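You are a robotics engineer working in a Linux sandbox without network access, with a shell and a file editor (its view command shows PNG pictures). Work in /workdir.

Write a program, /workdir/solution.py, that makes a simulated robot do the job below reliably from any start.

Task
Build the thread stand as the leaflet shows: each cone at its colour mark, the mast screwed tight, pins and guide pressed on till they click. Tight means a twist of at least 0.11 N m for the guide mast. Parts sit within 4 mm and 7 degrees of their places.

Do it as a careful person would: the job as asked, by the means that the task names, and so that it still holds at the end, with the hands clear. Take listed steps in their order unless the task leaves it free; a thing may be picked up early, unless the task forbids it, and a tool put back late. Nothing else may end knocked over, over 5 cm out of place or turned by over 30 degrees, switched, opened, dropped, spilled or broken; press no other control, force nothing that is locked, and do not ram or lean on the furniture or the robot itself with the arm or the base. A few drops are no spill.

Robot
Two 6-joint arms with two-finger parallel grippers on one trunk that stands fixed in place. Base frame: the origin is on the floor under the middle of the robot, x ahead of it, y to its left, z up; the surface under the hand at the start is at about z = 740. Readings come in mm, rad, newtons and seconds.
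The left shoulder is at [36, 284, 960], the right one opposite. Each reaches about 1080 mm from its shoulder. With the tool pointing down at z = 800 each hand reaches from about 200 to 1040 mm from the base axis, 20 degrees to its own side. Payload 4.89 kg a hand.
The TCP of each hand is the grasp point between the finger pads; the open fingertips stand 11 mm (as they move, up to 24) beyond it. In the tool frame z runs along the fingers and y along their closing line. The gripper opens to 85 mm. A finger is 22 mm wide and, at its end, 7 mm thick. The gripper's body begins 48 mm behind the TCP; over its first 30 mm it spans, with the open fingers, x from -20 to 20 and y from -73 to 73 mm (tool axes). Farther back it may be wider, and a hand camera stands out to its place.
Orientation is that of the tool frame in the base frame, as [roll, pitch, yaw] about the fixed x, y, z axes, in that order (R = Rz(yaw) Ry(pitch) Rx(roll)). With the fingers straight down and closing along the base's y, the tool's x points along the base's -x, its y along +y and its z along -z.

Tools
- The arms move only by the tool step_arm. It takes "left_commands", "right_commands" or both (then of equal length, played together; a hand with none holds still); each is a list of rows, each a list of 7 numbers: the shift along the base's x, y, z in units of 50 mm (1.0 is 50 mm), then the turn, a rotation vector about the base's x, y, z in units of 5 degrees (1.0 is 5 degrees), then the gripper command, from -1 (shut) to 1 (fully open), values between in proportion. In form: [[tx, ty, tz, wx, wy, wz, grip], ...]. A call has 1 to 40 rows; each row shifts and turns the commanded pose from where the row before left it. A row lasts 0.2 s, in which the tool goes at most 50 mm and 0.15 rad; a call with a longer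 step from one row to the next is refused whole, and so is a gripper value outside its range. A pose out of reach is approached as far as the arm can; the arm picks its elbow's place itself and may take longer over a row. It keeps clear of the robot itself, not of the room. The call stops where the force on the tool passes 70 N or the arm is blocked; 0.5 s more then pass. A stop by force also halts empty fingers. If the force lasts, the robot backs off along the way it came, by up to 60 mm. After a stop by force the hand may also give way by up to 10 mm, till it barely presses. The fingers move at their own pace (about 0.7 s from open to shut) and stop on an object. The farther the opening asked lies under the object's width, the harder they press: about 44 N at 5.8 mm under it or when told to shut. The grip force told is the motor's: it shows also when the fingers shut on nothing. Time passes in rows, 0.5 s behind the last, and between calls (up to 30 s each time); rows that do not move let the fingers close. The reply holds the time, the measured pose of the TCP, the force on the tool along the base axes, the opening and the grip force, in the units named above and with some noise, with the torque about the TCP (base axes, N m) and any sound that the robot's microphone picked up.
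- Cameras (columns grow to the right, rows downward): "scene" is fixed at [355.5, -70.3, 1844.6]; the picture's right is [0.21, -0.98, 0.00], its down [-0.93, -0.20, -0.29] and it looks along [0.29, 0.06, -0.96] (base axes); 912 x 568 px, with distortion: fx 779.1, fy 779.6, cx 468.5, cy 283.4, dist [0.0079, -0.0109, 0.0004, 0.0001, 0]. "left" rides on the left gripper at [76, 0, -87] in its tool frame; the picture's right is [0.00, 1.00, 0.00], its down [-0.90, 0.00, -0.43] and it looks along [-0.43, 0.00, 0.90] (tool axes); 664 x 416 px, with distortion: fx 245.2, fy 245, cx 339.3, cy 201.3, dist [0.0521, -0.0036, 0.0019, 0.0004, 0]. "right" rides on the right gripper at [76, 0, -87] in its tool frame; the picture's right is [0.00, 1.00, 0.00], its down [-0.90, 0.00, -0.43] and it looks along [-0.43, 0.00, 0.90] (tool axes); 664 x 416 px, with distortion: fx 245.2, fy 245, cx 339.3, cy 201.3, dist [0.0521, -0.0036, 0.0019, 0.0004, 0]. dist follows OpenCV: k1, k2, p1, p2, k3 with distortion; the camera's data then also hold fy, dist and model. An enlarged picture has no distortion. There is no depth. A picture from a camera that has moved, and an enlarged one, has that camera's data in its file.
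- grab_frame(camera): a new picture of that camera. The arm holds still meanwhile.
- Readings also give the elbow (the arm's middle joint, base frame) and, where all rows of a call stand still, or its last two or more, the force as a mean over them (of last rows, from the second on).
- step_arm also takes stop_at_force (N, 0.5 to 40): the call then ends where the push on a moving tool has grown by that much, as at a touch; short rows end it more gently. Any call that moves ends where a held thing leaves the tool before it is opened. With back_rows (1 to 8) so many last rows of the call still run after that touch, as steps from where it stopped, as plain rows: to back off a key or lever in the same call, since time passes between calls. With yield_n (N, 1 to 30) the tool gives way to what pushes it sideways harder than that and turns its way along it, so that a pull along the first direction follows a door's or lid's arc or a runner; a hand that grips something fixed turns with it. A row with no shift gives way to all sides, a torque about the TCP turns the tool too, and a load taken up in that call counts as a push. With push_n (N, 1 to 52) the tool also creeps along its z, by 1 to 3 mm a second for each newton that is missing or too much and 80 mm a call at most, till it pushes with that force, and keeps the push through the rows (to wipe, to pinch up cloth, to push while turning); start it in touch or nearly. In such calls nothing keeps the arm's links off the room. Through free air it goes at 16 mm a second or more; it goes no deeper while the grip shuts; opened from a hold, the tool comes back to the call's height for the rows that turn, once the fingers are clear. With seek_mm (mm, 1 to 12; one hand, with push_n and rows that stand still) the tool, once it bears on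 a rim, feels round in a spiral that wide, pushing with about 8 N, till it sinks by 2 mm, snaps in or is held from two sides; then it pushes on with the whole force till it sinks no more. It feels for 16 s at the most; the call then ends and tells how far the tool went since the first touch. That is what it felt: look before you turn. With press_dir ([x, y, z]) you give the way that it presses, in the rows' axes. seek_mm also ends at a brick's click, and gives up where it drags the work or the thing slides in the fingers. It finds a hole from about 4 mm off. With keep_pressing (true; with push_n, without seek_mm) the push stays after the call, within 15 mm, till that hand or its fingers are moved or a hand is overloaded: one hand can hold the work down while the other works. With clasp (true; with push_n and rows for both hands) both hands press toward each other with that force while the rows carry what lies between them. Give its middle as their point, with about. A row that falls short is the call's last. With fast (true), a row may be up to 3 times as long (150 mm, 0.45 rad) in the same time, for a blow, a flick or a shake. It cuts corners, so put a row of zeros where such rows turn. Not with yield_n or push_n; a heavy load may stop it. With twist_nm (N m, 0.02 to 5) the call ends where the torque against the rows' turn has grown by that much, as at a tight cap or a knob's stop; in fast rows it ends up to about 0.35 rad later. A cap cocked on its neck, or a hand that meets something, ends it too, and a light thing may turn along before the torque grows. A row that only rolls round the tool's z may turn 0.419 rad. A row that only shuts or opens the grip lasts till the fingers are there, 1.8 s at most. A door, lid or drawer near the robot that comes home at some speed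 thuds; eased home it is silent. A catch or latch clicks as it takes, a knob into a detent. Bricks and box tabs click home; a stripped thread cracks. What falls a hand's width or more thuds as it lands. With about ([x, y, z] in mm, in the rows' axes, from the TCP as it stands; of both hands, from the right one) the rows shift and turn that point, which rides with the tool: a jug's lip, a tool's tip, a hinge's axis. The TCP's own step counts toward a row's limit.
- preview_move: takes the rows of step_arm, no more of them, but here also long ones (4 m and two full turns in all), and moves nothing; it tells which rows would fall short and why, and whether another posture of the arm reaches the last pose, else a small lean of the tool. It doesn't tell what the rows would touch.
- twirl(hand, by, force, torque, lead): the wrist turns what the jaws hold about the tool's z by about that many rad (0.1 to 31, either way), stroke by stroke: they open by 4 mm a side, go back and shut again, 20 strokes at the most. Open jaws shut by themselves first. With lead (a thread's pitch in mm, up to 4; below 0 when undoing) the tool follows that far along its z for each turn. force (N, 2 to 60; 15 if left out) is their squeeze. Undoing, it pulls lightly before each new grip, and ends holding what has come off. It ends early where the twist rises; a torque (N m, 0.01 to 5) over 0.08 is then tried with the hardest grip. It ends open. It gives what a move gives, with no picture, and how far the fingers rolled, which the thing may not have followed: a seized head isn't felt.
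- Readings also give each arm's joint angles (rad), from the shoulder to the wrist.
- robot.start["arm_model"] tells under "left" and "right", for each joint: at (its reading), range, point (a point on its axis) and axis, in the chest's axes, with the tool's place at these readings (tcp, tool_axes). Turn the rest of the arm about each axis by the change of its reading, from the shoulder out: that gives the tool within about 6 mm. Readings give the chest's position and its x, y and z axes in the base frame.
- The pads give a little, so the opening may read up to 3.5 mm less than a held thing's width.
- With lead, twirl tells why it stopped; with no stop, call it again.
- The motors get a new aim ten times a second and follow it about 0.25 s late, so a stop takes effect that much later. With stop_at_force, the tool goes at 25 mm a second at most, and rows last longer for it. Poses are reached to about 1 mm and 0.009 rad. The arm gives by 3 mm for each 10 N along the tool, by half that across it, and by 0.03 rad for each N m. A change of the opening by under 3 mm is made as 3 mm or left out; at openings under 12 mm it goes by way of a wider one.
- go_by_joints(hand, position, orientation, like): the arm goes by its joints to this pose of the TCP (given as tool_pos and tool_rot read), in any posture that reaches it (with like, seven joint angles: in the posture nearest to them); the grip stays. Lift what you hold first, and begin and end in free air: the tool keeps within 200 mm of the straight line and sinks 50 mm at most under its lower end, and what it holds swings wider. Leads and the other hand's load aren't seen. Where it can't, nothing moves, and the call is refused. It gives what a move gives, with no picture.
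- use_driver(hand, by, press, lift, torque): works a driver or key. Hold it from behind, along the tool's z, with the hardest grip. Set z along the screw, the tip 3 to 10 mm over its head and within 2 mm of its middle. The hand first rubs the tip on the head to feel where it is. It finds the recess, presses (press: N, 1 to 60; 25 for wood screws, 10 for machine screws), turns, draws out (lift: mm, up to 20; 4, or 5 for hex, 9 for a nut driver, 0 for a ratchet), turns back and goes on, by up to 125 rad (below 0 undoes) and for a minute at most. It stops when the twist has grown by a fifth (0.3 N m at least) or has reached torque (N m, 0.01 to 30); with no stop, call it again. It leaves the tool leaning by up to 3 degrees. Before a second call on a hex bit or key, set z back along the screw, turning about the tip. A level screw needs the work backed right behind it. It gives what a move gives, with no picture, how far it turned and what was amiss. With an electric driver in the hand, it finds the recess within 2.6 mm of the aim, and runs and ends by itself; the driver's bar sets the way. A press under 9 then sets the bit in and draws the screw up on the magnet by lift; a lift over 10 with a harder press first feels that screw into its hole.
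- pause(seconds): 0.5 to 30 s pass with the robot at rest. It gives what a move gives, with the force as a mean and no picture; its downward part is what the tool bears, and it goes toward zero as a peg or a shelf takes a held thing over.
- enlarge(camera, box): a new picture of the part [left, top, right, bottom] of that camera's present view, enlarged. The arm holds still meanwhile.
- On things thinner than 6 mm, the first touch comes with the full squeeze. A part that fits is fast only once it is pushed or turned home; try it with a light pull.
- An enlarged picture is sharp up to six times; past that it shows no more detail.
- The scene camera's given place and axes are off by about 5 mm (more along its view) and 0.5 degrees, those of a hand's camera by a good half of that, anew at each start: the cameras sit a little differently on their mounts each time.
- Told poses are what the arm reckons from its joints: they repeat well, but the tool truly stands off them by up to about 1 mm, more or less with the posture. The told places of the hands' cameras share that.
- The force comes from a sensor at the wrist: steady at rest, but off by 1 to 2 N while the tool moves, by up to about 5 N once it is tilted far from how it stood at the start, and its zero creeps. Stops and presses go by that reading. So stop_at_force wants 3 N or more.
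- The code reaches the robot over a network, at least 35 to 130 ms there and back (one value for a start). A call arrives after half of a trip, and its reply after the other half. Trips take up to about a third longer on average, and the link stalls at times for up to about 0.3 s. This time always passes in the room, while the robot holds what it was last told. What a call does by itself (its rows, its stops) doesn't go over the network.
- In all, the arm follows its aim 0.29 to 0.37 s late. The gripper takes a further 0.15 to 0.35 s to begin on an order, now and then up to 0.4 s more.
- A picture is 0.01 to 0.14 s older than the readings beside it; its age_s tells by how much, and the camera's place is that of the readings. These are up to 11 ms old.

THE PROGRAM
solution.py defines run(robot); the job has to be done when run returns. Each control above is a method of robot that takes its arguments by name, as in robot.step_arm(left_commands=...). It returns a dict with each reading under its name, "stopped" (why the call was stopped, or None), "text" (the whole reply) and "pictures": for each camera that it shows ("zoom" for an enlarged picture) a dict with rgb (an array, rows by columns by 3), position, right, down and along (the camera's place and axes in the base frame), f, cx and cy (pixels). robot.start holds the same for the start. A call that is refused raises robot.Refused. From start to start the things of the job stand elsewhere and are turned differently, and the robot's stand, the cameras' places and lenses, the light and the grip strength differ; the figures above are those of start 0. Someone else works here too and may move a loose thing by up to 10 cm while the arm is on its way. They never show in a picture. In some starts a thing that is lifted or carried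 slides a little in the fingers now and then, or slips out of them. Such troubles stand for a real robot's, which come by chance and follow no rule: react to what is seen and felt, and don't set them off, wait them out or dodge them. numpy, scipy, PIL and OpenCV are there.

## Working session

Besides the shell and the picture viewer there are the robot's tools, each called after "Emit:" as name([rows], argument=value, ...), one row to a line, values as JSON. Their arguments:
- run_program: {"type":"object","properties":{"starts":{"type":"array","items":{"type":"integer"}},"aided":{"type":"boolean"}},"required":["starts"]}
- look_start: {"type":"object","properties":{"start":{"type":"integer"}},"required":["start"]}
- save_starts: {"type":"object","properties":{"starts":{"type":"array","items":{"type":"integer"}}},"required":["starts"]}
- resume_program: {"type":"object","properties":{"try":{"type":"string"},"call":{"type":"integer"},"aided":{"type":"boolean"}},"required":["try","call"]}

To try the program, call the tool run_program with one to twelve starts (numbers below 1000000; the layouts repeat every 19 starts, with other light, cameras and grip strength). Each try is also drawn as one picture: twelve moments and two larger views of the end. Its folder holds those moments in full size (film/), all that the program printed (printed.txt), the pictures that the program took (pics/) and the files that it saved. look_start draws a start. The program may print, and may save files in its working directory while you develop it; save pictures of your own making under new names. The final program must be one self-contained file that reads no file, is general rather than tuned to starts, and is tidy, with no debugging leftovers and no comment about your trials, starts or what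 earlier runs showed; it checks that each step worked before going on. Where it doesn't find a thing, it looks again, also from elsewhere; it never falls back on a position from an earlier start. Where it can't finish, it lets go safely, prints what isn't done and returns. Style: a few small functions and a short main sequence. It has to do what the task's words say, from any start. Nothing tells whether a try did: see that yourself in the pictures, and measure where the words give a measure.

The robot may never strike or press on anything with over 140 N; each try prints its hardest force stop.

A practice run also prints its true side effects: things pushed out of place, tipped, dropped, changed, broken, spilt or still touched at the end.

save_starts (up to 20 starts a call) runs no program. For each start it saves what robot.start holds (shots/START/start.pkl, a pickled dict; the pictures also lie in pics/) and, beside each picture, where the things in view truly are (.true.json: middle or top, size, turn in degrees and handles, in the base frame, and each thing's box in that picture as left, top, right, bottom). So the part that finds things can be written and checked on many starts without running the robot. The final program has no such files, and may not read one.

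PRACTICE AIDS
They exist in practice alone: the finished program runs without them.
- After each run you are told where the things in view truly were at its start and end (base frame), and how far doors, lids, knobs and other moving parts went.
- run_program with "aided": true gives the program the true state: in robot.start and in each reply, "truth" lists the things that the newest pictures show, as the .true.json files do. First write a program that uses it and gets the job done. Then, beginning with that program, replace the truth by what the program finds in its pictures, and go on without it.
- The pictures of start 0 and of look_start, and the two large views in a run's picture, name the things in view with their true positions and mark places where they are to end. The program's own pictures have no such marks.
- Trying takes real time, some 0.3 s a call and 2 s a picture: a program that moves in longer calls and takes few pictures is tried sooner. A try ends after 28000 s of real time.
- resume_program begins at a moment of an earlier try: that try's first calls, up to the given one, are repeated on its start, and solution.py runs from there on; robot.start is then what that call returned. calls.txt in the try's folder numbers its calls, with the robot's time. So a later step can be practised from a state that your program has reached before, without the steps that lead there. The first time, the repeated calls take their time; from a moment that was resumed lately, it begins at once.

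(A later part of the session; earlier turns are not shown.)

```bash
cd /workdir; cat dev/p2_move.py; cat dev/p0_log.py; cat dev/build.py
```

```text
# ---------------------------------------------------------------- moving

DOWN = Rotation.from_euler("y", 180, degrees=True)
HAND_CAMERA = np.array([76, 0, -87])


def rotation(poses):
    return Rotation.from_euler("ZYX", np.asarray(poses)[..., 3:] * [1, -1, 1], degrees=True) * DOWN


def raised(poses, height):
    return np.asarray(poses, float) + [0, 0, height, 0, 0, 0]


def waypoints(start, corners, step, swing):
    """The poses along straight legs, at most step mm and swing degrees apart; each corner comes twice."""
    poses = [start]
    for corner in corners:
        change = corner - poses[-1]
        if abs(change).max() > 1e-6:
            count = int(np.ceil(max(np.linalg.norm(change[:3]) / step, abs(change[3:]).sum() / swing)))
            poses += list(np.linspace(poses[-1], corner, count + 1)[len(poses) == 1:])
    return np.array(poses)


def hand_balls(opening):
    """Balls (x, y, z, radius) that fill the hand, in the tool's axes."""
    tip, half = fingertip(opening), opening / 2
    groups = [(grid([-6, 6], [-half - 4, half + 4], [tip - 6, tip - 18, tip - 30]), 6.5),
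              (grid([0], [-half - 16, half + 16], [tip - 50]), 16), (grid([0], [-half - 10, -20, 20, half + 10], [-68]), 21),
              (grid([0], [-22, 22], [-92]), 23), (grid([0], [0], [-132, -180]), 41), (grid([81], [0], [-99]), 22),
              (grid([48], [0], [-115]), 17), (grid([-42], [-12, 12], [-95, -112]), 16)]
    return np.array([[*point, radius] for points, radius in groups for point in points])


def blocks_of(things):
    """The things' boxes as rows (x, y, yaw, half length, half width, corner radius, top)."""
    return np.array([[*thing.at([x, y, 0])[:2], np.radians(thing.yaw), length, width, radius, thing.place[2] + height]
                     for thing in things for x, y, length, width, radius, height in BULK[thing.kind]]).reshape(-1, 7)


def clearance(centres, radii, blocks):
    """For each row of balls, the least gap to the blocks and (fingers aside) to the table."""
    x, y, yaw, length, width, radius, top = np.float32(blocks.T)
    dx, dy, above = (np.float32(centres[..., i, None]) - middle for i, middle in enumerate((x, y, top)))
    beside = np.hypot(np.maximum(abs(dx * np.cos(yaw) + dy * np.sin(yaw)) - length, 0),
                      np.maximum(abs(dy * np.cos(yaw) - dx * np.sin(yaw)) - width, 0)) - radius
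    gaps = np.where((beside > 0) & (above > 0), np.hypot(beside, above), np.maximum(beside, above)).min(-1)
    return (np.where(radii > 10, np.minimum(gaps, centres[..., 2] - TABLE_Z), gaps) - radii).min(-1)


class Arm:
    """One arm with its hand and camera. held is the thing in its jaws, in the tool's axes."""

    def __init__(self, robot, side):
        self.robot, self.side, self.sign = robot, side, 1 if side == "left" else -1
        self.reply, self.mount, self.held = robot.start, np.zeros(9), None
        self.base = np.add(robot.start["chest position"], robot.start["arm_model"][side]["point"][0])
        self.jaws, self.origin, self.idle_force = 85.0, None, 0.0

    def reading(self, name):
        return np.array(self.reply[f"{self.side}_{name}"])

    @property
    def rot(self):
        return Rotation.from_euler("xyz", self.reading("tool_rot"))

    @property
    def place(self):
        return self.reading("tool_pos") + self.mount[6:]

    @property
    def pose(self):
        yaw, pitch, roll = (self.rot * DOWN).as_euler("ZYX", degrees=True)
        joints = np.degrees(self.reading("joint angles"))
        wound = self.sign * (joints[6] - joints[0])
        return np.r_[self.place, wound + wrapped(yaw - wound), -pitch, roll]

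    @property
    def push(self):
        """How hard the hand presses down, in newtons."""
        return self.reading("ft_force")[2] - self.idle_force

    @property
    def load(self):
        """The held thing in the base frame."""
        return replace(self.held, place=self.place + self.rot.apply(self.held.place), rot=self.rot * self.held.rot)

    @load.setter
    def load(self, thing):
        self.held = Thing(thing.kind, self.rot.inv().apply(thing.place - self.place), self.rot.inv() * thing.rot,
                          colour=thing.colour)

    def links(self, poses):
        """Points along the wrist and the forearm at these poses, and whether each pose is within reach."""
        along = rotation(poses).apply(UP)
        wrist = poses[:, :3] - 242 * along
        away = (wrist - self.base)[:, :2] @ [1, 1j]
        pan = np.angle(away) + self.sign * np.arcsin(134 / np.maximum(abs(away), 134))
        out = np.c_[np.cos(pan), np.sin(pan), 0 * pan]
        across = np.cross(UP, out)
        onward = np.cross(along, across)
        knee = wrist - 100 * onward / np.linalg.norm(onward, axis=1, keepdims=True)
        forearm = knee + self.sign * 134 * across
        stretch = ((forearm - self.base) * out).sum(1) + 1j * (forearm - self.base)[:, 2]
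        rise = np.angle(stretch) + np.arccos(np.clip((425 ** 2 + abs(stretch) ** 2 - 392 ** 2) / (850 * abs(stretch)), -1, 1))
        elbow = self.base + 425 * (np.cos(rise)[:, None] * out + np.sin(rise)[:, None] * UP)
        reached = (abs(stretch) < 809) & (abs(stretch) > 230) & (abs(poses[:, 3] - np.degrees(pan)) < 167)
        points = [wrist, knee, (knee + forearm) / 2, *np.linspace(forearm, elbow, 5)]
        return np.stack(points, 1), reached

    def room(self, poses, blocks, opening=None, loaded=False):
        """The least gap between the arm (with its load, if loaded) and the blocks at each pose; -100 out of reach."""
        poses = np.atleast_2d(poses)
        balls = hand_balls(self.jaws if opening is None else opening)
        if loaded and self.held:
            skin = [[x + dx * (length + radius), y + dy * (width + radius), z]
                    for x, y, length, width, radius, height in BULK[self.held.kind]
                    for dx, dy in ((1, 0), (-1, 0), (0, 1), (0, -1), (0, 0.5), (0, -0.5)) for z in (0, height / 2)]
            balls = np.r_[balls, np.c_[self.held.at(skin), np.full(len(skin), 2)]]
        links, reached = self.links(poses)
        hand = poses[:, None, :3] + balls[:, :3] @ rotation(poses).as_matrix().transpose(0, 2, 1)
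        gaps = np.full(len(poses), -100.0)
        gaps[reached] = clearance(np.hstack([hand, links])[reached], np.r_[balls[:, 3], [54] * links.shape[1]], blocks)
        return gaps

    def play(self, steps, **options):
        """Runs steps (shift in mm, turn in degrees) and returns how many were left when the call stopped, and why."""
        rows = [[*(step[:3] / 50), *(step[3:] / 5), self.jaws / 42.5 - 1] for step in np.array(steps, float)]
        self.reply = self.robot.step_arm(**{self.side + "_commands": np.array(rows).tolist()}, **options)
        log_reply(self, steps, options)  #DBG
        return self.reply["stopped"]

    def follow(self, corners, step=45, **options):
        """Goes through these poses; returns why it stopped short, if it did."""
        poses = waypoints(self.pose, corners, step, 8)
        turns = rotation(poses)
        steps = np.c_[np.diff(poses[:, :3], axis=0), (turns[1:] * turns[:-1].inv()).as_rotvec(degrees=True)] \
            if len(poses) > 1 else []
        for first in range(0, len(steps), 40):
            if self.play(steps[first:first + 40], **options):
                return self.reply["stopped"]

    def shift(self, by, step=45, **options):
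        count = max(1, int(np.ceil(np.linalg.norm(by) / step)))
        return self.play([[*(np.array(by) / count), 0, 0, 0]] * count, **options)

    def grip(self, opening):
        self.jaws = opening
        self.play(np.zeros((1, 6)))

    def view(self, picture):
        return View(picture, self.place, self.rot, float(self.reading("opening")), self.mount)

    def look(self):
        return self.view(self.robot.grab_frame(camera=self.side)["pictures"][self.side])

    def zoom(self, thing, margin=8):
        """An enlarged view of the thing's outline and a margin (mm) round it."""
        start = self.robot.start
        then = Rotation.from_euler("xyz", start[self.side + "_tool_rot"])
        lens = View(start["pictures"][self.side], None, None, None, self.mount * ([1] * 6 + [0] * 3))
        points = around(thing.at(outline(thing, self.place + self.rot.apply(HAND_CAMERA))[0]), margin)
        pixels = lens.pixels(start[self.side + "_tool_pos"] + (then * self.rot.inv()).apply(points - self.place))
        low, high = np.clip([pixels.min(0), pixels.max(0)], 0, lens.size)
        size = lens.size * np.clip(((high - low) / lens.size).max(), 1 / 6, 1)
        corner = np.clip((low + high - size) / 2, 0, lens.size - size)
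        reply = self.robot.enlarge(camera=self.side, box=np.int32(np.r_[corner, corner + size]).tolist())
        log_truth(reply, thing) if thing.shown[1] > 900 else None  #DBG
        return self.view(reply["pictures"]["zoom"])


# DBG-BEGIN
import time as _time
np.set_printoptions(suppress=True, precision=1, linewidth=200, floatmode="fixed")
_L = {"f": None, "bench": None, "notes": []}
def _fmt(a):
    import re
    return re.sub(r"np\.float\d\d|array|, dtype=\w+", "", " ".join(str(x) for x in a)).replace("  ", " ").replace("[ ", "[")
def log_start(bench):
    _L["f"] = open("log.txt", "w"); _L["bench"] = bench
def log(*a):
    t = max(arm.reply["time_s"] for arm in _L["bench"].arms) if _L["bench"] else 0
    line = f"{t:6.1f} " + _fmt(a)
    if _L["f"]: _L["f"].write(line + "\n"); _L["f"].flush()
    else: print(line)
    if isinstance(a[0], str) and a[0] == "TROUBLE": _L["notes"].append(line)
def log_reply(arm, steps, options):
    r = arm.reply
    if r.get("heard") or (r["stopped"] and "stop_at_force" not in options):
        log("   reply", arm.side, r.get("heard"), r["stopped"], arm.pose, arm.reading("ft_force"), arm.reading("opening"), arm.reading("grip_force"))
_NAMES = {"pin": "spool pin", "dish": "spool dish", "pad": "felt pad", "holder": "cone holder", "cone": "thread cone", "mast": "guide mast", "guide": "thread guide"}
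def log_truth(reply, thing):
    import os
    c = [t for t in reply.get("truth") or [] if _NAMES.get(thing.kind, "?") in t["name"]]
    if c:
        mid = thing.at(UP * (thing.top - thing.place[2]) / 2)
        t = min(c, key=lambda t: np.linalg.norm(t["centre"] - mid))
        log("   truth", thing.kind, t["centre"] - mid + _L["bench"].arms[0].mount[6:], "tilt", t["tilt"], "yaw", t["yaw"])
def log_fit(views, thing, fitted, scale):
    import pickle
    if thing.kind == "mark" or "fy" in views[0].picture: return
    _L["n"] = n = _L.get("n", 0) + 1
    _L.setdefault("fits", []).append(dict(n=n, t=max(arm.reply["time_s"] for arm in _L["bench"].arms), scale=scale,
        views=[(v.picture["position"], v.picture["f"], v.picture["cx"], v.picture["cy"], v.place, v.axes, v.tool_place, v.tool_rot.as_quat(), v.opening) for v in views],
        things=[(t.kind, t.place.copy(), t.rot.as_quat(), t.score, t.shown) for t in (thing, fitted)]))
    pickle.dump(_L["fits"], open("fits.pkl", "wb"))
def log_end():
    log("END cpu", round(_time.process_time()))
    print("\n".join(_L["notes"][:8]))
# DBG-END
import sys,re
s=''.join(open(f'/workdir/dev/{p}.py').read() for p in ('p1_see','p0_log','p2_move','p3_job'))
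if 'final' in sys.argv:
    s=re.sub(r'\n\n# DBG-BEGIN.*?# DBG-END\n','',s,flags=re.S); s=''.join(l for l in s.splitlines(True) if '#DBG' not in l)
for a in sys.argv[1:]:
    if a.endswith('.py'): s+='\n\n'+open(a).read()
open('/workdir/solution.py','w').write(s)
```

```bash
cd /workdir; cat dev/p3_job.py
```

```text
# ---------------------------------------------------------------- the bench

COUNTS = {"dish": 3, "pad": 3, "holder": 3, "cone": 3, "guide": 1, "rack": 1, "leaflet": 1}
SURVEY = [(-90, 350), (40, 350), (190, 350), (190, 0), (-50, 0), (-90, -350), (40, -350), (190, -350)]


def viewpoints(spot, distances, yaws, tilts):
    """Poses from which the hand's camera has the spot in the clear upper part of its picture."""
    poses = np.array([[0, 0, distance, yaw, tilt, 0] for distance in distances for yaw in yaws for tilt in tilts], float)
    poses[:, :3] = spot - rotation(poses).apply(HAND_CAMERA + poses[:, 2:3] * [-0.17, 0, 0.985])
    return poses


class Bench:
    """What is known to stand on the table, and the arms' ways among it."""

    def __init__(self, robot):
        self.arms = Arm(robot, "left"), Arm(robot, "right")
        self.plate, self.things, self.fitted, self.marks = None, [], [], []
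        self.racked = [Thing("pin", np.array(place, float)) for place in RACK_PINS] + [Thing("mast", np.array(RACK_MAST, float))]
        self.mapped = False

    def loose(self, kind=None, colour=""):
        racked = [Thing(part.kind, rack.at(part.place), rack.rot, shown=(30, 999))
                  for rack in self.things if rack.kind == "rack" for part in self.racked]
        return [thing for thing in self.things + racked if kind in (None, thing.kind) and colour in ("", thing.colour)]

    def correct(self, thing, seen):
        """Takes a closer sight of a thing over, for the rack too if it stands in that."""
        owner = self.loose("rack")[0] if thing.kind in ("pin", "mast") else thing
        if seen.score > 0.45:
            owner.place = owner.place + seen.place - thing.place

    def forget(self, thing):
        racks = [rack for rack in self.things if rack.kind == "rack"]
        self.racked = [part for part in self.racked if not racks or apart(racks[0].at(part.place), thing.place) > 20]
        self.things = [other for other in self.things if other.kind != thing.kind or apart(other.place, thing.place) > 25]

    def rest(self, arm):
        return np.array([400, arm.sign * max(350, 420 + arm.sign * self.plate.place[1] if self.plate else 0), 1100, 0, 0, 0])

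    def blocks(self, arm, but=None):
        """All that this arm has to keep off while the other one rests, but for the things on the axis of but."""
        things = [thing for thing in self.loose() + self.fitted
                  if but is None or thing.kind == "rack" or apart(thing.place, but.place) > 20]
        other = self.arms[arm.side == "left"]
        extra = [[*self.rest(other)[:2], 0, 0, 0, 110, 2000]] + [[0, 0, 0, 2000, 2000, 0, 950]] * (not self.mapped)
        return np.r_[blocks_of(things + [self.plate] * bool(self.plate)), extra]

    def park(self, arm):
        if abs(arm.pose - self.rest(arm)).max() > 10:
            self.travel(arm, self.rest(arm), alone=True)

    def travel(self, arm, goal, alone=False):
        """Takes the hand and its load to the goal by the best of some ways over and round what stands there."""
        if not alone:
            self.park(self.arms[arm.side == "left"])
        blocks = self.blocks(arm)
        for _ in range(6):
            start, ways = arm.pose, []
            for height, back in [(0, 0), *product(range(880, 1121, 40), (0, 70, 140))]:
                ends = np.array([start, goal], float)
                inward = arm.base[:2] - ends[:, :2]
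                ends[:, :2] += back * inward / np.linalg.norm(inward, axis=1, keepdims=True)
                ends[:, 2] = np.maximum(ends[:, 2], height)
                if height and height < min(start[2], goal[2]):
                    continue
                poses = waypoints(start, [*ends, goal], 25, 12)
                gaps = arm.room(poses, blocks, loaded=True)
                risk = (np.maximum(30 - gaps, 0) ** 2).sum() / 2
                ways.append((risk + np.linalg.norm(np.diff(poses[:, :3], axis=0), axis=1).sum(), gaps[1:].min(initial=30), ends))
                if risk < 50:
                    break
            _, gap, ends = min(ways, key=lambda way: way[0])
            log("way", ends[0] - start, goal, round(gap)) if gap < 12 else None  #DBG
            if gap < min(0, arm.room(start, blocks, loaded=True)[0] - 1):
                raise Trouble("no clear way")
            stopped = arm.follow([*ends, goal])
            if not stopped:
                return
            if "left the tool" not in stopped:
                raise Trouble(stopped)
            check_hold(arm)
        raise Trouble("the arm keeps stopping")

    def look_at(self, arm, spot, distances, yaws, tilts):
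        """A view of the spot from the first of the viewpoints that is clear and within reach, if there is one."""
        poses = viewpoints(spot, distances, yaws, tilts)
        poses = poses[arm.room(poses, self.blocks(arm)) > 25]
        if len(poses):
            self.travel(arm, poses[0])
            return arm.look()

    def notice(self, view):
        """Brings the list of loose things up to date with a view."""
        x, y = self.plate.place[:2]
        for thing in [thing for thing in self.things if thing.kind != "leaflet"]:
            _, _, _, width, radius, height = max(BULK[thing.kind], key=lambda box: box[5])
            if np.mean(view.paint_at(thing.at(ring([0.6 * (width + radius)], height))) == MAT) > 0.75:
                log("gone", thing.kind, thing.place)  #DBG
                self.things.remove(thing)
        for kind, count in COUNTS.items():
            if sum(thing.kind == kind for thing in self.fitted) == count or kind == "leaflet" and self.loose(kind):
                continue
            for thing in find(view, kind, (x + (150 if kind == "leaflet" else -230), x + 360, y - 610, y + 610)):
                if kind == "cone":
                    thing.colour = colour_at([view], thing.at(ring([17], 60)))
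                on_plate = (abs(self.plate.rot.inv().apply(thing.place - self.plate.at([18, 0, 0]))[:2]) < [80, 150]).all()
                done = thing.colour and thing.colour in [other.colour for other in self.fitted]
                if thing.score > (0.75 if count == 1 else 0.62) and not on_plate and not done:
                    same = [other for other in self.things if (other.kind, other.colour) == (kind, thing.colour)
                            and apart(other.place, thing.place) < (130 if count == 1 or thing.colour else 30)]
                    log("new", kind, thing.colour, thing.place, round(thing.score, 2)) if self.mapped and not any(apart(o.place, thing.place) < 20 for o in same) else None  #DBG
                    self.things = [other for other in self.things if other not in same] + [thing]
                    if count == 1:
                        break

    def missing(self):
        return [kind for kind, count in COUNTS.items() if sum(t.kind == kind for t in self.things + self.fitted) < count]

    def survey(self, yaw=0):
        """Looks over the whole table from above."""
        for dx, dy in SURVEY:
            view = self.look_at(self.arms[dy < 0], self.plate.at([dx, dy, 0]), (365, 400), [yaw], (0, 8, 16, 24))
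            if view:
                self.notice(view)
        log("survey", self.missing(), [(t.kind[0] + t.colour[:1], *np.int32(t.place[:2]).tolist()) for t in self.things])  #DBG

    def find_plate(self):
        for arm, spot in product(self.arms, ((700, 0), (580, 0), (820, 0), (700, 200), (700, -200))):
            view = self.look_at(arm, np.r_[spot, TABLE_Z], (400, 440), [0], (0, 10, 20))
            plates = find(view, "plate", (300, 1100, -500, 500)) if view else []
            if plates and plates[0].score > 0.7:
                self.plate = plates[0]
                return
        raise Trouble("the base plate is not to be seen")

    def calibrate(self, arm):
        """Finds from views of the plate how the hand's camera sits, and reads the colour marks."""
        views = [self.look_at(arm, self.plate.at([-20, 0, 21]), (235, 275, 315), [yaw], range(tilt, 33, 8))
                 for yaw, tilt in ((70, 0), (0, 24), (0, -16), (-70, 0))]
        views = [view for view in views if view]
        arm.mount, yaw = calibrate(views, self.plate)
        self.plate.rot = turn(yaw)
        self.marks = [colour_at(views, self.plate.at(mark + ring([2, 4], 0))) for mark in MARKS]
        for view in views:
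            self.notice(view)


# ---------------------------------------------------------------- taking and fitting a part

@dataclass
class Part:
    heights: tuple  # where above its underside the jaws may take it, the best first
    depth: float  # how far beyond the TCP that point lies
    wide: float  # the opening that goes round it
    shut: float  # the opening asked for to hold it
    width: float  # the opening read while it is held
    socket: str  # what it goes into or onto
    seat: float  # how high above the plate its underside ends


PARTS = {
    "pin": Part((70, 81, 92), 5, 36, 0, 12, "hole", -14.5),
    "dish": Part((5,), 17, 78, 0, 58, "pin", 0),
    "pad": Part((4.5,), 19, 72, 42, 42, "pin", 3.5),
    "holder": Part((25,), 15, 66, 0, 39, "pin", 11.5),
    "mast": Part((150, 165), 5, 40, 0, 14, "stud", 0),
    "cone": Part((86,), 12, 72, 0, 45, "pin", 12),
    "guide": Part((16,), 12, 50, 0, 26, "mast", 172),
}
SOCKET_TOPS = {"hole": 0, "stud": 8, "pin": 105, "mast": 190}
YAWS = np.arange(-195, 196, 15.0)
TILTS = (0, 8, 16, 24, 32)
TAPS = [(0, 0), (1, 0), (-1, 0), (0, 1), (0, -1), (1, 1), (-1, -1), (1, -1), (-1, 1), (2, 0), (-2, 0)]


@dataclass
class Site:
    """Where a part goes: the socket as last seen, and the part as it is to end."""
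    socket: Thing
    home: Thing

    @property
    def entry(self):
        return self.socket.at(UP * SOCKET_TOPS[self.socket.kind])

    @property
    def release(self):
        """How low the part's underside is taken; flat rings slide the rest, as the palm would meet the pin."""
        return max(self.home.place[2], self.entry[2] - (58 if self.home.kind in ("dish", "pad") else 99))


def site_of(bench, kind, station):
    part = PARTS[kind]
    foot = bench.plate.at(STUD if kind in ("mast", "guide") else HOLES[station])
    sockets = [thing for thing in bench.fitted if thing.kind == part.socket and apart(thing.place, foot) < 20]
    return Site((sockets + [Thing(part.socket, foot)])[0],
                Thing(kind, foot + UP * part.seat, bench.plate.rot, colour=bench.marks[station] if kind == "cone" else ""))


def grasps(thing, height, tilt, yaws):
    """The poses that have the thing between the jaws, with the fingertips just off the table."""
    part = PARTS[thing.kind]
    poses = np.array([[0, 0, 0, yaw, tilt, 0] for yaw in yaws], float)
    poses[:, :3] = thing.at(UP * height) - rotation(poses).apply(UP * part.depth)
    corner = fingertip(part.width) * np.cos(np.radians(tilt)) + 11 * np.sin(np.radians(abs(tilt)))
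    poses[:, 2] = np.maximum(poses[:, 2], TABLE_Z + 2 + corner)
    return poses


def hovering(thing, poses):
    """The poses over these grasps at which the fingers are clear of the thing."""
    return raised(poses, max(60, thing.top + 38 - poses[..., 2].min()))


def carrying(held, place, yaws):
    """The poses with these yaws that stand the held thing upright at the place."""
    upright = held.rot.inv()
    yaw, pitch, roll = (upright * DOWN).as_euler("ZYX", degrees=True)
    offsets = spun([-upright.apply(held.place)], np.subtract(yaws, yaw))[:, 0]
    return np.c_[place + offsets, yaws, np.tile([-pitch, roll], (len(yaws), 1))]


def peeking(held, site, yaws):
    """Poses just over the site from which the camera sees the socket past the held thing."""
    poses = carrying(held, site.entry + UP * 22, yaws)
    poses[:, :3] += spun([[BULK[held.kind][0][4] + 4, 24 * (held.kind == "guide"), 0]], yaws)[:, 0]
    return poses


def best_approach(bench, arm, held, site):
    """The merit of the best yaw for taking the held thing to the site, and that yaw."""
    yaws = YAWS
    if held.kind == "guide":
        yaws = np.array([site.home.yaw + (held.rot.inv() * DOWN).as_euler("ZYX", degrees=True)[0]])
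    room = arm.room(carrying(held, np.r_[site.entry[:2], site.release], yaws), bench.blocks(arm, site.socket), PARTS[held.kind].wide)
    merits = np.where(arm.links(raised(peeking(held, site, yaws), 8))[1] & (room > 2), np.minimum(room, 20), -100) - 0.03 * abs(yaws)
    return merits.max(), yaws[merits.argmax()]


def best_grasp(bench, thing, site, arms):
    """The arm and the pose that take the thing with the most room, both here and at its site."""
    part, options = PARTS[thing.kind], []
    for arm, height, tilt in product(arms, part.heights, TILTS):
        yaws = YAWS
        if thing.kind == "guide":
            yaws = thing.yaw + np.add.outer([-360, 0, 360], [-20, -10, 0, 10, 20]).ravel()
        cost = 0.25 * tilt + 0.3 * (height - part.heights[0]) + 3 * (abs(arm.pose - bench.rest(arm)).max() < 10)
        if options and 40 - cost < max(option[0] for option in options):
            continue
        poses = grasps(thing, height, tilt, yaws)
        room = arm.room(poses, bench.blocks(arm, thing), part.wide)
        merits = np.where(arm.links(raised(hovering(thing, poses), 4))[1] & (room > 2), np.minimum(room, 20), -100)
        merits -= 0.015 * abs(yaws) + 0.015 * abs(yaws - arm.pose[3]) + 0.2 * abs(wrapped(yaws - thing.yaw)) * (thing.kind == "guide")
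        for best in np.argsort(-merits)[:5 if thing.kind == "guide" else 1]:
            to_tool = rotation(poses[best]).inv()
            held = Thing(thing.kind, to_tool.apply(thing.place - poses[best, :3]), to_tool * thing.rot)
            options.append((merits[best] + best_approach(bench, arm, held, site)[0] - cost, arm, poses[best]))
    merit, arm, pose = max(options, key=lambda option: option[0])
    log("grasp", thing.kind, arm.side, pose, round(merit))  #DBG
    if merit < -50:
        raise Trouble(f"no arm can take the {thing.kind} to its place")
    return arm, pose


def check_hold(arm):
    if abs(arm.reading("opening") - PARTS[arm.held.kind].width) > 5 or arm.reading("grip_force") < 1:
        kind, arm.held = arm.held.kind, None
        raise Trouble(f"the {kind} is not in the jaws")


def come_over(bench, site):
    """Brings a hand over a part for the site, going after it if it has been moved; returns arm, grasp and part."""
    kind, colour = site.home.kind, site.home.colour
    near, arms = bench.plate.place if kind != "pin" else None, bench.arms
    for yaw in (0, 0, 0, 35, 35, -35, -35):
        if not bench.loose(kind, colour):
            bench.survey(yaw)
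            continue
        thing = min(bench.loose(kind, colour), key=lambda thing: 0 if near is None else apart(thing.place, near) - 300 * thing.score)
        arm, pose = best_grasp(bench, thing, site, arms)
        arm.jaws = PARTS[kind].wide
        bench.travel(arm, hovering(thing, pose))
        bench.notice(arm.look())
        near = thing.place
        again = [other for other in bench.loose(kind, colour) if apart(other.place, near) < 15]
        if again:
            seen = fit([arm.zoom(again[0], 18)], again[0], [5, 5, 0, 0, 0, 2.5 * (kind == "guide")])
            log("seen", seen.place, seen.place - near, (seen.rot * again[0].rot.inv()).as_rotvec(degrees=True), round(seen.score, 2))  #DBG
            bench.correct(again[0], seen)
            height = pose[2] + rotation(pose).apply(UP * PARTS[kind].depth)[2] - seen.place[2]
            pose = grasps(seen, height, pose[4], [pose[3] + wrapped(seen.yaw - thing.yaw) * (kind == "guide")])[0]
            if seen.score < 0.3:
                bench.forget(seen) if kind not in ("pin", "mast") else bench.survey(yaw)
            elif arm.room(pose, bench.blocks(arm, seen))[0] > 1:
                return arm, pose, seen
    raise Trouble(f"no {colour} {kind} is to be found")


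def pick(bench, site):
    """Takes a part for the site and lifts it; returns the arm that holds it."""
    arm, pose, thing = come_over(bench, site)
    part = PARTS[thing.kind]
    arm.follow([raised(pose, max(0, thing.top + 30 - pose[2]))])
    arm.follow([pose], step=8, stop_at_force=8)
    seen = fit([arm.zoom(thing)], thing, [1, 1, 0, 0, 0, 0])
    log("low", arm.pose - pose, seen.place - thing.place, round(seen.score, 2))  #DBG
    if abs(arm.place - pose[:3]).max() > 3 or seen.score < 0.25:
        raise Trouble(f"the {thing.kind} is not between the jaws")
    arm.grip(part.shut)
    arm.load = arm.origin = seen
    arm.held.place[1] = 0
    bench.forget(seen)
    arm.shift(UP * 30, step=10)
    arm.shift(UP * 25)
    check_hold(arm)
    return arm


def measure_load(arm, height_known=False):
    """Measures where the held thing sits in the jaws, allowing for its having slid."""
    check_hold(arm)
    part, load, scale = PARTS[arm.held.kind], arm.load, np.ones(3)
    axes = turn(arm.pose[3])
    if load.kind == "pad":
        load.rot = load.rot * turn((load.rot.inv() * arm.rot * DOWN).as_euler("ZYX", degrees=True)[0])
        scale[1] = (part.shut + 2) / 51
    views = [arm.zoom(load, 16)]
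    free = np.array([1, 1, not height_known, 1, 1, load.kind == "guide"])
    near = fit(views, load, free * [1, 0.6, 0.1, 0.3, 0.7, 1], axes, 0, scale)
    far = fit(views, load, free * [4, 1, 4, 0.5, 4, 3], axes, part.heights[0], scale)
    seen = far if far.score > near.score + 0.05 else near
    if load.kind in ("pin", "mast"):
        foot = replace(seen, shown=(-1, 40))
        seen.place = fit([arm.zoom(foot, 4)], foot, [0.5, 0.4, 0, 0, 0, 0], axes).place
    log("held", *[f"{axes.inv().apply(f.place - load.place)}{axes.inv().apply((f.rot * load.rot.inv()).as_rotvec(degrees=True))} {f.score:.2f} |" for f in (near, far)], "FAR" * (seen is far))  #DBG
    if seen.score > 0.25:
        arm.load = seen


def aim(arm, place):
    """Brings the held thing's underside to the place, as closely as the arm can be set."""
    for _ in range(3):
        miss = place - arm.load.place
        if np.hypot(*miss[:2]) < 0.6 and abs(miss[2]) < 1.5:
            return
        arm.shift(miss)


def tap(arm, site, offset):
    """Lowers the held part gently at this offset from the socket; returns whether it went in."""
    aim(arm, site.entry + turn(arm.pose[3]).apply([*offset, 3]))
    log("   aimed", turn(arm.pose[3]).inv().apply(arm.load.place - site.entry))  #DBG
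    arm.shift(UP * (site.entry[2] - 5 - arm.load.place[2]), step=1, stop_at_force=3 if arm.held.kind == "pad" else 6)
    log("tap", offset, turn(arm.pose[3]).inv().apply(arm.load.place - site.entry), arm.reading("ft_force"))  #DBG
    check_hold(arm)
    load = arm.load
    if load.place[2] < site.entry[2] - (1.4 if load.kind == "mast" else 2.8):
        return True
    load.place[2] = np.clip(load.place[2], site.entry[2] - 1, site.entry[2])
    arm.load = load
    arm.shift(UP * 3)
    return False


def enter(bench, arm, site):
    """Starts the held part into or onto its socket: it aims by eye, and taps round that aim if the part is stopped."""
    for count in (1, 5, len(TAPS)):
        yaws = [best_approach(bench, arm, arm.held, site)[1]]
        bench.travel(arm, peeking(arm.held, site, yaws)[0])
        arm.idle_force = arm.reading("ft_force")[2]
        socket = site.socket.upper(25) if site.socket.kind in BULK else site.socket
        socket = fit([arm.zoom(socket, 10)], socket, [2.5 if socket.kind == "pin" else 0.8] * 2 + [0] * 4)
        log("socket", socket.place - site.socket.place, round(socket.score, 2))  #DBG
        if socket.score > 0.4:
            site.socket = replace(site.socket, place=socket.place)
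        measure_load(arm, height_known=count == 5)
        if arm.held.kind == "guide":
            yaws = [best_approach(bench, arm, arm.held, site)[1]]
        arm.follow([carrying(arm.held, site.entry + UP * height, yaws)[0] for height in (18, 3)])
        if any(tap(arm, site, offset) for offset in TAPS[:count]):
            return
        arm.shift(UP * 15)
    raise Trouble(f"the {arm.held.kind} does not go on")


def ease(arm):
    """Takes the push off the held thing."""
    for _ in range(5):
        if abs(arm.push) > 2.5:
            arm.shift(UP * 0.35 * arm.push, step=5)
            log("   ease", arm.push, arm.place[2])  #DBG


def is_fast(arm):
    """Whether the held thing stays where it is under a light pull."""
    height = arm.place[2]
    fast = bool(arm.shift(UP * 4, step=0.5, stop_at_force=3.5))
    log("pull", fast, arm.place[2] - height, arm.push)  #DBG
    arm.shift(UP * (height - arm.place[2]))
    return fast


def press_home(arm, site):
    for force in (32, 38, 42):
        arm.play(np.zeros((8, 6)), push_n=force, press_dir=[0, 0, -1])
        log("press", arm.load.place - site.home.place, arm.reply.get("heard"), arm.reading("ft_force"))  #DBG
        clicked = "snap" in str(arm.reply.get("heard"))
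        ease(arm)
        if clicked or is_fast(arm):
            return
    raise Trouble(f"the {site.home.kind} does not click home")


def slide_down(arm, site):
    """Takes a ring down its pin, ending on the hole's axis even if the pin leans."""
    if arm.held.kind == "pad":
        arm.grip(46)
    goal = np.r_[site.home.place[:2], site.release]
    for _ in range(3):
        if arm.load.place[2] > goal[2] + 1.5:
            stopped = arm.shift(goal - arm.load.place, step=5, stop_at_force=7)
            log("slid", arm.load.place - goal, arm.reading("ft_force"), arm.reading("opening"), (stopped or "")[:20])  #DBG


def catch_thread(arm):
    for _ in range(4):
        about = (arm.load.place - arm.place).tolist()
        arm.play([[0, 0, 0, 0, 0, -7.5]] * 8, push_n=6, press_dir=[0, 0, -1], about=about)
        log("catch", arm.load.place, arm.push)  #DBG
        ease(arm)
        if is_fast(arm):
            return
    raise Trouble("the mast does not catch its thread")


def let_go(arm, top):
    """Opens the jaws and raises the fingers over the height top."""
    arm.grip(PARTS[arm.held.kind].wide)
    arm.held = None
    arm.shift(UP * max(10, top + 42 - arm.place[2]), step=25)


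def tighten(bench, mast):
    """Takes the mast from straight above and turns it till it resists with well over the twist asked for."""
    poses = {arm: grasps(mast, 154, 0, [0])[0] for arm in bench.arms}
    arm = min(bench.arms, key=lambda arm: apart(arm.base, mast.place) + 500 * (not arm.links(poses[arm][None])[1][0]) + 100 * (arm.place[0] < 450))
    arm.jaws = 40
    bench.travel(arm, grasps(mast, 154, 16, [0])[0] + [0, 0, 70, 0, 0, 0])
    seen = fit([arm.zoom(mast)], mast, [0.3, 0.3, 1.5, 0.5, 0.5, 0])
    log("mast", arm.side, seen.place - mast.place, seen.rot.as_rotvec(degrees=True), round(seen.score, 2))  #DBG
    arm.follow([grasps(seen, 154, 16, [0])[0], grasps(seen, 154, 0, [0])[0]], step=10)
    tight = 0
    for _ in range(8):
        arm.reply = arm.robot.twirl(hand=arm.side, by=10, force=30, torque=0.2, lead=1.25)
        log("twirl", arm.pose, arm.reply["stopped"], arm.reply.get("fingers rolled"), arm.reading("wrist_torque"))  #DBG
        tight = tight + 1 if "twist" in (arm.reply["stopped"] or "") else 0
        if tight == 2:
            break
    arm.grip(40)
    arm.follow([grasps(seen, 154, 0, [0])[0], raised(grasps(seen, 154, 16, [0])[0], 70)], step=25)
    if tight < 2:
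        raise Trouble("the mast does not come tight")
    return arm


def confirm(bench, arm, site):
    """Checks in a picture that the part sits at its place, and notes it."""
    home = site.home.upper(80) if site.home.kind == "pin" else site.home
    seen = fit([arm.zoom(home, 14)], home, [1.5, 1.5, 2, 1.2 * (home.kind == "pin"), 1.2 * (home.kind == "pin"), 2 * (home.kind == "guide")])
    log("CONFIRM", site.home.kind, seen.place - site.home.place, (seen.rot * site.home.rot.inv()).as_rotvec(degrees=True), round(seen.score, 2))  #DBG
    bench.fitted.append(site.home)


def install(bench, site):
    kind = site.home.kind
    arm = pick(bench, site)
    enter(bench, arm, site)
    if kind in ("pin", "guide"):
        press_home(arm, site)
    elif kind == "mast":
        catch_thread(arm)
    else:
        slide_down(arm, site)
    let_go(arm, max(site.entry[2], site.home.top))
    if kind == "mast":
        bench.fitted.append(site.home)
        arm = tighten(bench, Thing("mast", site.home.place + UP * 5))
        bench.fitted.pop()
    confirm(bench, arm, site)


def give_up_load(bench):
    """Puts a part that is still in a hand back where it was taken, and raises the hands."""
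    for arm in bench.arms:
        if arm.held:
            arm.shift(UP * 20)
            yaws = [arm.pose[3]]
            bench.travel(arm, carrying(arm.held, arm.origin.place + UP * 50, yaws)[0])
            aim(arm, arm.origin.place + UP * 25)
            arm.shift(UP * -26, step=2, stop_at_force=5)
            let_go(arm, arm.origin.top)
        elif arm.place[2] < 900:
            arm.grip(max(arm.jaws, 50))
            arm.shift(UP * 60)


STEPS = [*product(["pin", "dish", "pad", "holder"], range(3)), ("mast", 1), *product(["cone"], range(3)), ("guide", 1)]


def prepare(bench):
    bench.find_plate()
    for yaw in (0, 35, -35):
        if bench.missing():
            bench.survey(yaw)
    bench.mapped = True
    for arm in bench.arms[::-1]:
        bench.calibrate(arm)
    log("marks", bench.marks, bench.plate.place)  #DBG


def run(robot):
    bench, steps = Bench(robot), list(STEPS)
    log_start(bench)  #DBG
    try:
        prepare(bench)
        failures = 0
        while steps:
            try:
                log("==", steps[0])  #DBG
                install(bench, site_of(bench, *steps[0]))
                steps, failures = steps[1:], 0
            except Trouble as trouble:
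                log("TROUBLE", trouble)  #DBG
                failures += 1
                give_up_load(bench)
                if failures == 2:
                    raise
                bench.survey()
    except (Trouble, robot.Refused) as trouble:
        print(f"Stopped: {trouble}. Not done: " + ", ".join(kind for kind, _ in steps))
    for arm in bench.arms:
        bench.park(arm)
    log_end()  #DBG
```

```bash
cd /workdir; cat dev/sm.py; cat dev/fits.py; cat dev/t10.py; cat dev/mock.py
```

```text
"""compact summary of runs: python3 dev/sm.py 014 [start]"""
import sys,glob,re
for d in sorted(glob.glob(f'/workdir/runs/{sys.argv[1]}_start{sys.argv[2] if len(sys.argv)>2 else "*"}')):
    L=open(d+'/log.txt').read().splitlines(); out=[]; cur=None
    for l in L:
        t=l[:6].strip(); b=l[7:].strip()
        if b.startswith('=='): cur=[b.split("'")[1][:3],0,'']; out.append(cur)
        elif cur is None: continue
        elif b.startswith('tap'): cur[1]+=1
        elif b.startswith('held') and 'FAR' in b: cur[2]+='F'
        elif b.startswith('TROUBLE'): cur[2]+=f'<{t} {b[8:]}>'
        elif b.startswith('survey'): cur[2]+='S'
        elif b.startswith('new') : cur[2]+='n'
        elif b.startswith('gone') : cur[2]+='g'
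        elif b.startswith('pull') : cur[2]+='p'
        elif b.startswith('way') and int(b.split()[-1])<4: cur[2]+='w'
        elif b.startswith('reply') and 'snap' not in b: cur[2]+=f'<{t} {b[6:50]}>'
    print(d.split('/')[-1],L[-1][:6],' '.join(f'{k}{n}{x}' for k,n,x in out))
"""python3 fits.py RUN [t0 t1 | kind] : list fits / draw them (prior yellow, fitted magenta)"""
from off import *
import json
def load(run):
    F=pickle.load(open(f'/workdir/runs/{run}/fits.pkl','rb')); idx=[]
    for f in files(run,'*zoom'):
        j=json.load(open(f[:-3]+'json')); idx.append((f,np.r_[j['position'],j['f'],j['cx'],j['cy']]))
    for r in F:
        r['files']=[min(idx,key=lambda i:abs(i[1]-np.r_[v[0],v[1],v[2],v[3]]).sum())[0] for v in r['views']]
        r['T']=[Thing(k,p,Rotation.from_quat(q),s,'',*w) for k,p,q,s,*w in r['things']]
    return F
def views(r):
    out=[]
    for f,v in zip(r['files'],r['views']):
        w=View(data.load(f[:-4]),v[6],Rotation.from_quat(v[7]),v[8],np.zeros(9)); w.place,w.axes=v[4],v[5]; out.append(w)
    return out
def show(rs,cols=3,f=.75):
    ims=[]
    for r in rs:
        v=views(r)[-1]; im=draw(v,r['T'][1],draw(v,r['T'][0],scale=r['scale'],col=(255,255,0)),scale=r['scale'])
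        cv2.putText(im,f"{r['t']:.0f} {r['T'][1].kind} {r['T'][1].score:.2f}",(5,25),0,.8,(255,0,0),2); ims.append(im)
    sheet(ims,cols,f=f)
if __name__=='__main__':
    rs=[]
    for spec in sys.argv[1:]:
        run,*ts=spec.split(':'); F=load(run)
        for t in ts:
            t,*i=t.split('.'); c=[r for r in F if abs(r['t']-float(t))<1.01]
            rs+= [c[int(i[0])]] if i else c
    show(rs)
from fits import *
import time
rs=[]
for run in ('014_start0','014_start2','014_start5','014_start1','014_start4','013_start3'):
    F=load(run); m=[r for r in F if r['T'][0].kind=='mast']
    rs+=[r for r in m if r['T'][0].shown[1]<100][:1]
V=[views(r) for r in rs]
def ev(R,hk,hj,z0):
    OUTLINES['mast']=([(0,0,z0,R,1),(0,0,hk,R,1),(0,0,hj,7,1)],[(2,R+.2,36,R+.2),(44,7,70,7)])
    fs=[fit(v,replace(r['T'][0],shown=(-1,99)),[2,1,0,0,0,0],Rotation.from_matrix(v[0].tool_rot.as_matrix())*Rotation.from_euler('y',180,degrees=True)) for v,r in zip(V,rs)]
    return fs
t=time.time()
for R,hk,hj in [(11,38,40),(11,39,40),(11,39,41),(11,40,42),(11,41,42),(11,42,43),(11,42,44),(11.3,40,41),(11.3,41,42),(10.8,39,40),(10.8,41,42)]:
    fs=ev(R,hk,hj,0.5); print(R,hk,hj,np.array([f.score for f in fs]),round(np.mean([f.score for f in fs]),3),np.array([(f.place-r['T'][0].place)[0] for f,r in zip(fs,rs)]).round(1))
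print(time.time()-t)
import sys,pickle,numpy as np,copy,time; sys.path.insert(0,'/workdir'); sys.path.insert(0,'/workdir/dev')
import solution as S, data
from scipy.spatial.transform import Rotation as Rot
LAY=pickle.load(open('/workdir/dev/lay.pkl','rb'))
class Robot:
    class Refused(Exception): pass
    def __init__(s,n):
        s.start=pickle.load(open(f'/workdir/shots/{n}/start.pkl','rb')); s.r={k:v for k,v in s.start.items() if k!='pictures'}; s.r['stopped']=None; s.yaw={'left':0,'right':0}; s.calls=0
    def step_arm(s,**k):
        s.calls+=1
        for h,sg in (('left',1),('right',-1)):
            rows=k.get(h+'_commands')
            if not rows: continue
            assert len(rows)<=40
            p=np.array(s.r[h+'_tool_pos']); R=Rot.from_euler('xyz',s.r[h+'_tool_rot'])
            for r in rows:
                r=np.array(r); assert np.linalg.norm(r[:3])<=1 and np.linalg.norm(r[3:6])*5<=8.59 and abs(r[6])<=1,r
                p=p+r[:3]*50; R=Rot.from_rotvec(r[3:6]*5,degrees=True)*R; s.yaw[h]+=r[5]*5
                s.r['time_s']+=max(.2,np.linalg.norm(r[:3])*2*('stop_at_force' in k))
            s.r['time_s']+=.6
            s.r={**s.r,h+'_tool_pos':p,h+'_tool_rot':R.as_euler('xyz'),h+'_joint angles':[0]*6+[np.radians(s.yaw[h])*sg],'stopped':None}
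        return s.r
    def twirl(s,**k): return {**s.r,'stopped':'twist'}
def go(n):
    def notice(b,v):
        if not getattr(b,'once',0): b.once=1; b.things=[S.Thing(k,p,S.turn(y),1,c) for k,p,y,c in LAY[n]]
    S.Bench.notice=notice; S.Arm.look=lambda s:1; S.Arm.zoom=lambda s,*a,**k:1
    S.find=lambda *a:[S.Thing('plate',np.array([*data.MID[n],740.]))]
    S.fit=lambda v,t,*a:S.Thing(t.kind,t.place.copy(),t.rot,1.,t.colour); S.check_hold=lambda a:None; S.is_fast=lambda a:True
    def cal(v,p): S.log('calibviews',len(v)); return np.zeros(9),0
    S.calibrate=cal; S.colour_at=lambda v,P:['yellow','red','blue'][int(round(1-(P[0][1]-data.MID[n][1])/95))]
    r=Robot(n); t=time.process_time(); S.run(r); L=open('log.txt').read().split('\n')
    print(n,'sim',round(r.r['time_s']),'calls',r.calls,'cpu',round(time.process_time()-t),[l.split()[-1] for l in L if 'calibv' in l],' '.join(f"{l.split()[2][:3]}{l.split()[3][0].upper()}{l.split('[')[1].split()[4].split('.')[0]}:{l.split()[-1]}" for l in L if ' grasp' in l))
    print('   ',[l[7:] for l in L if ' way [' in l and int(l.split()[-1])<6 or ' mast ' in l and 'grasp' not in l and 'CONF' not in l])
for n in map(int,sys.argv[1:]): go(n)
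```

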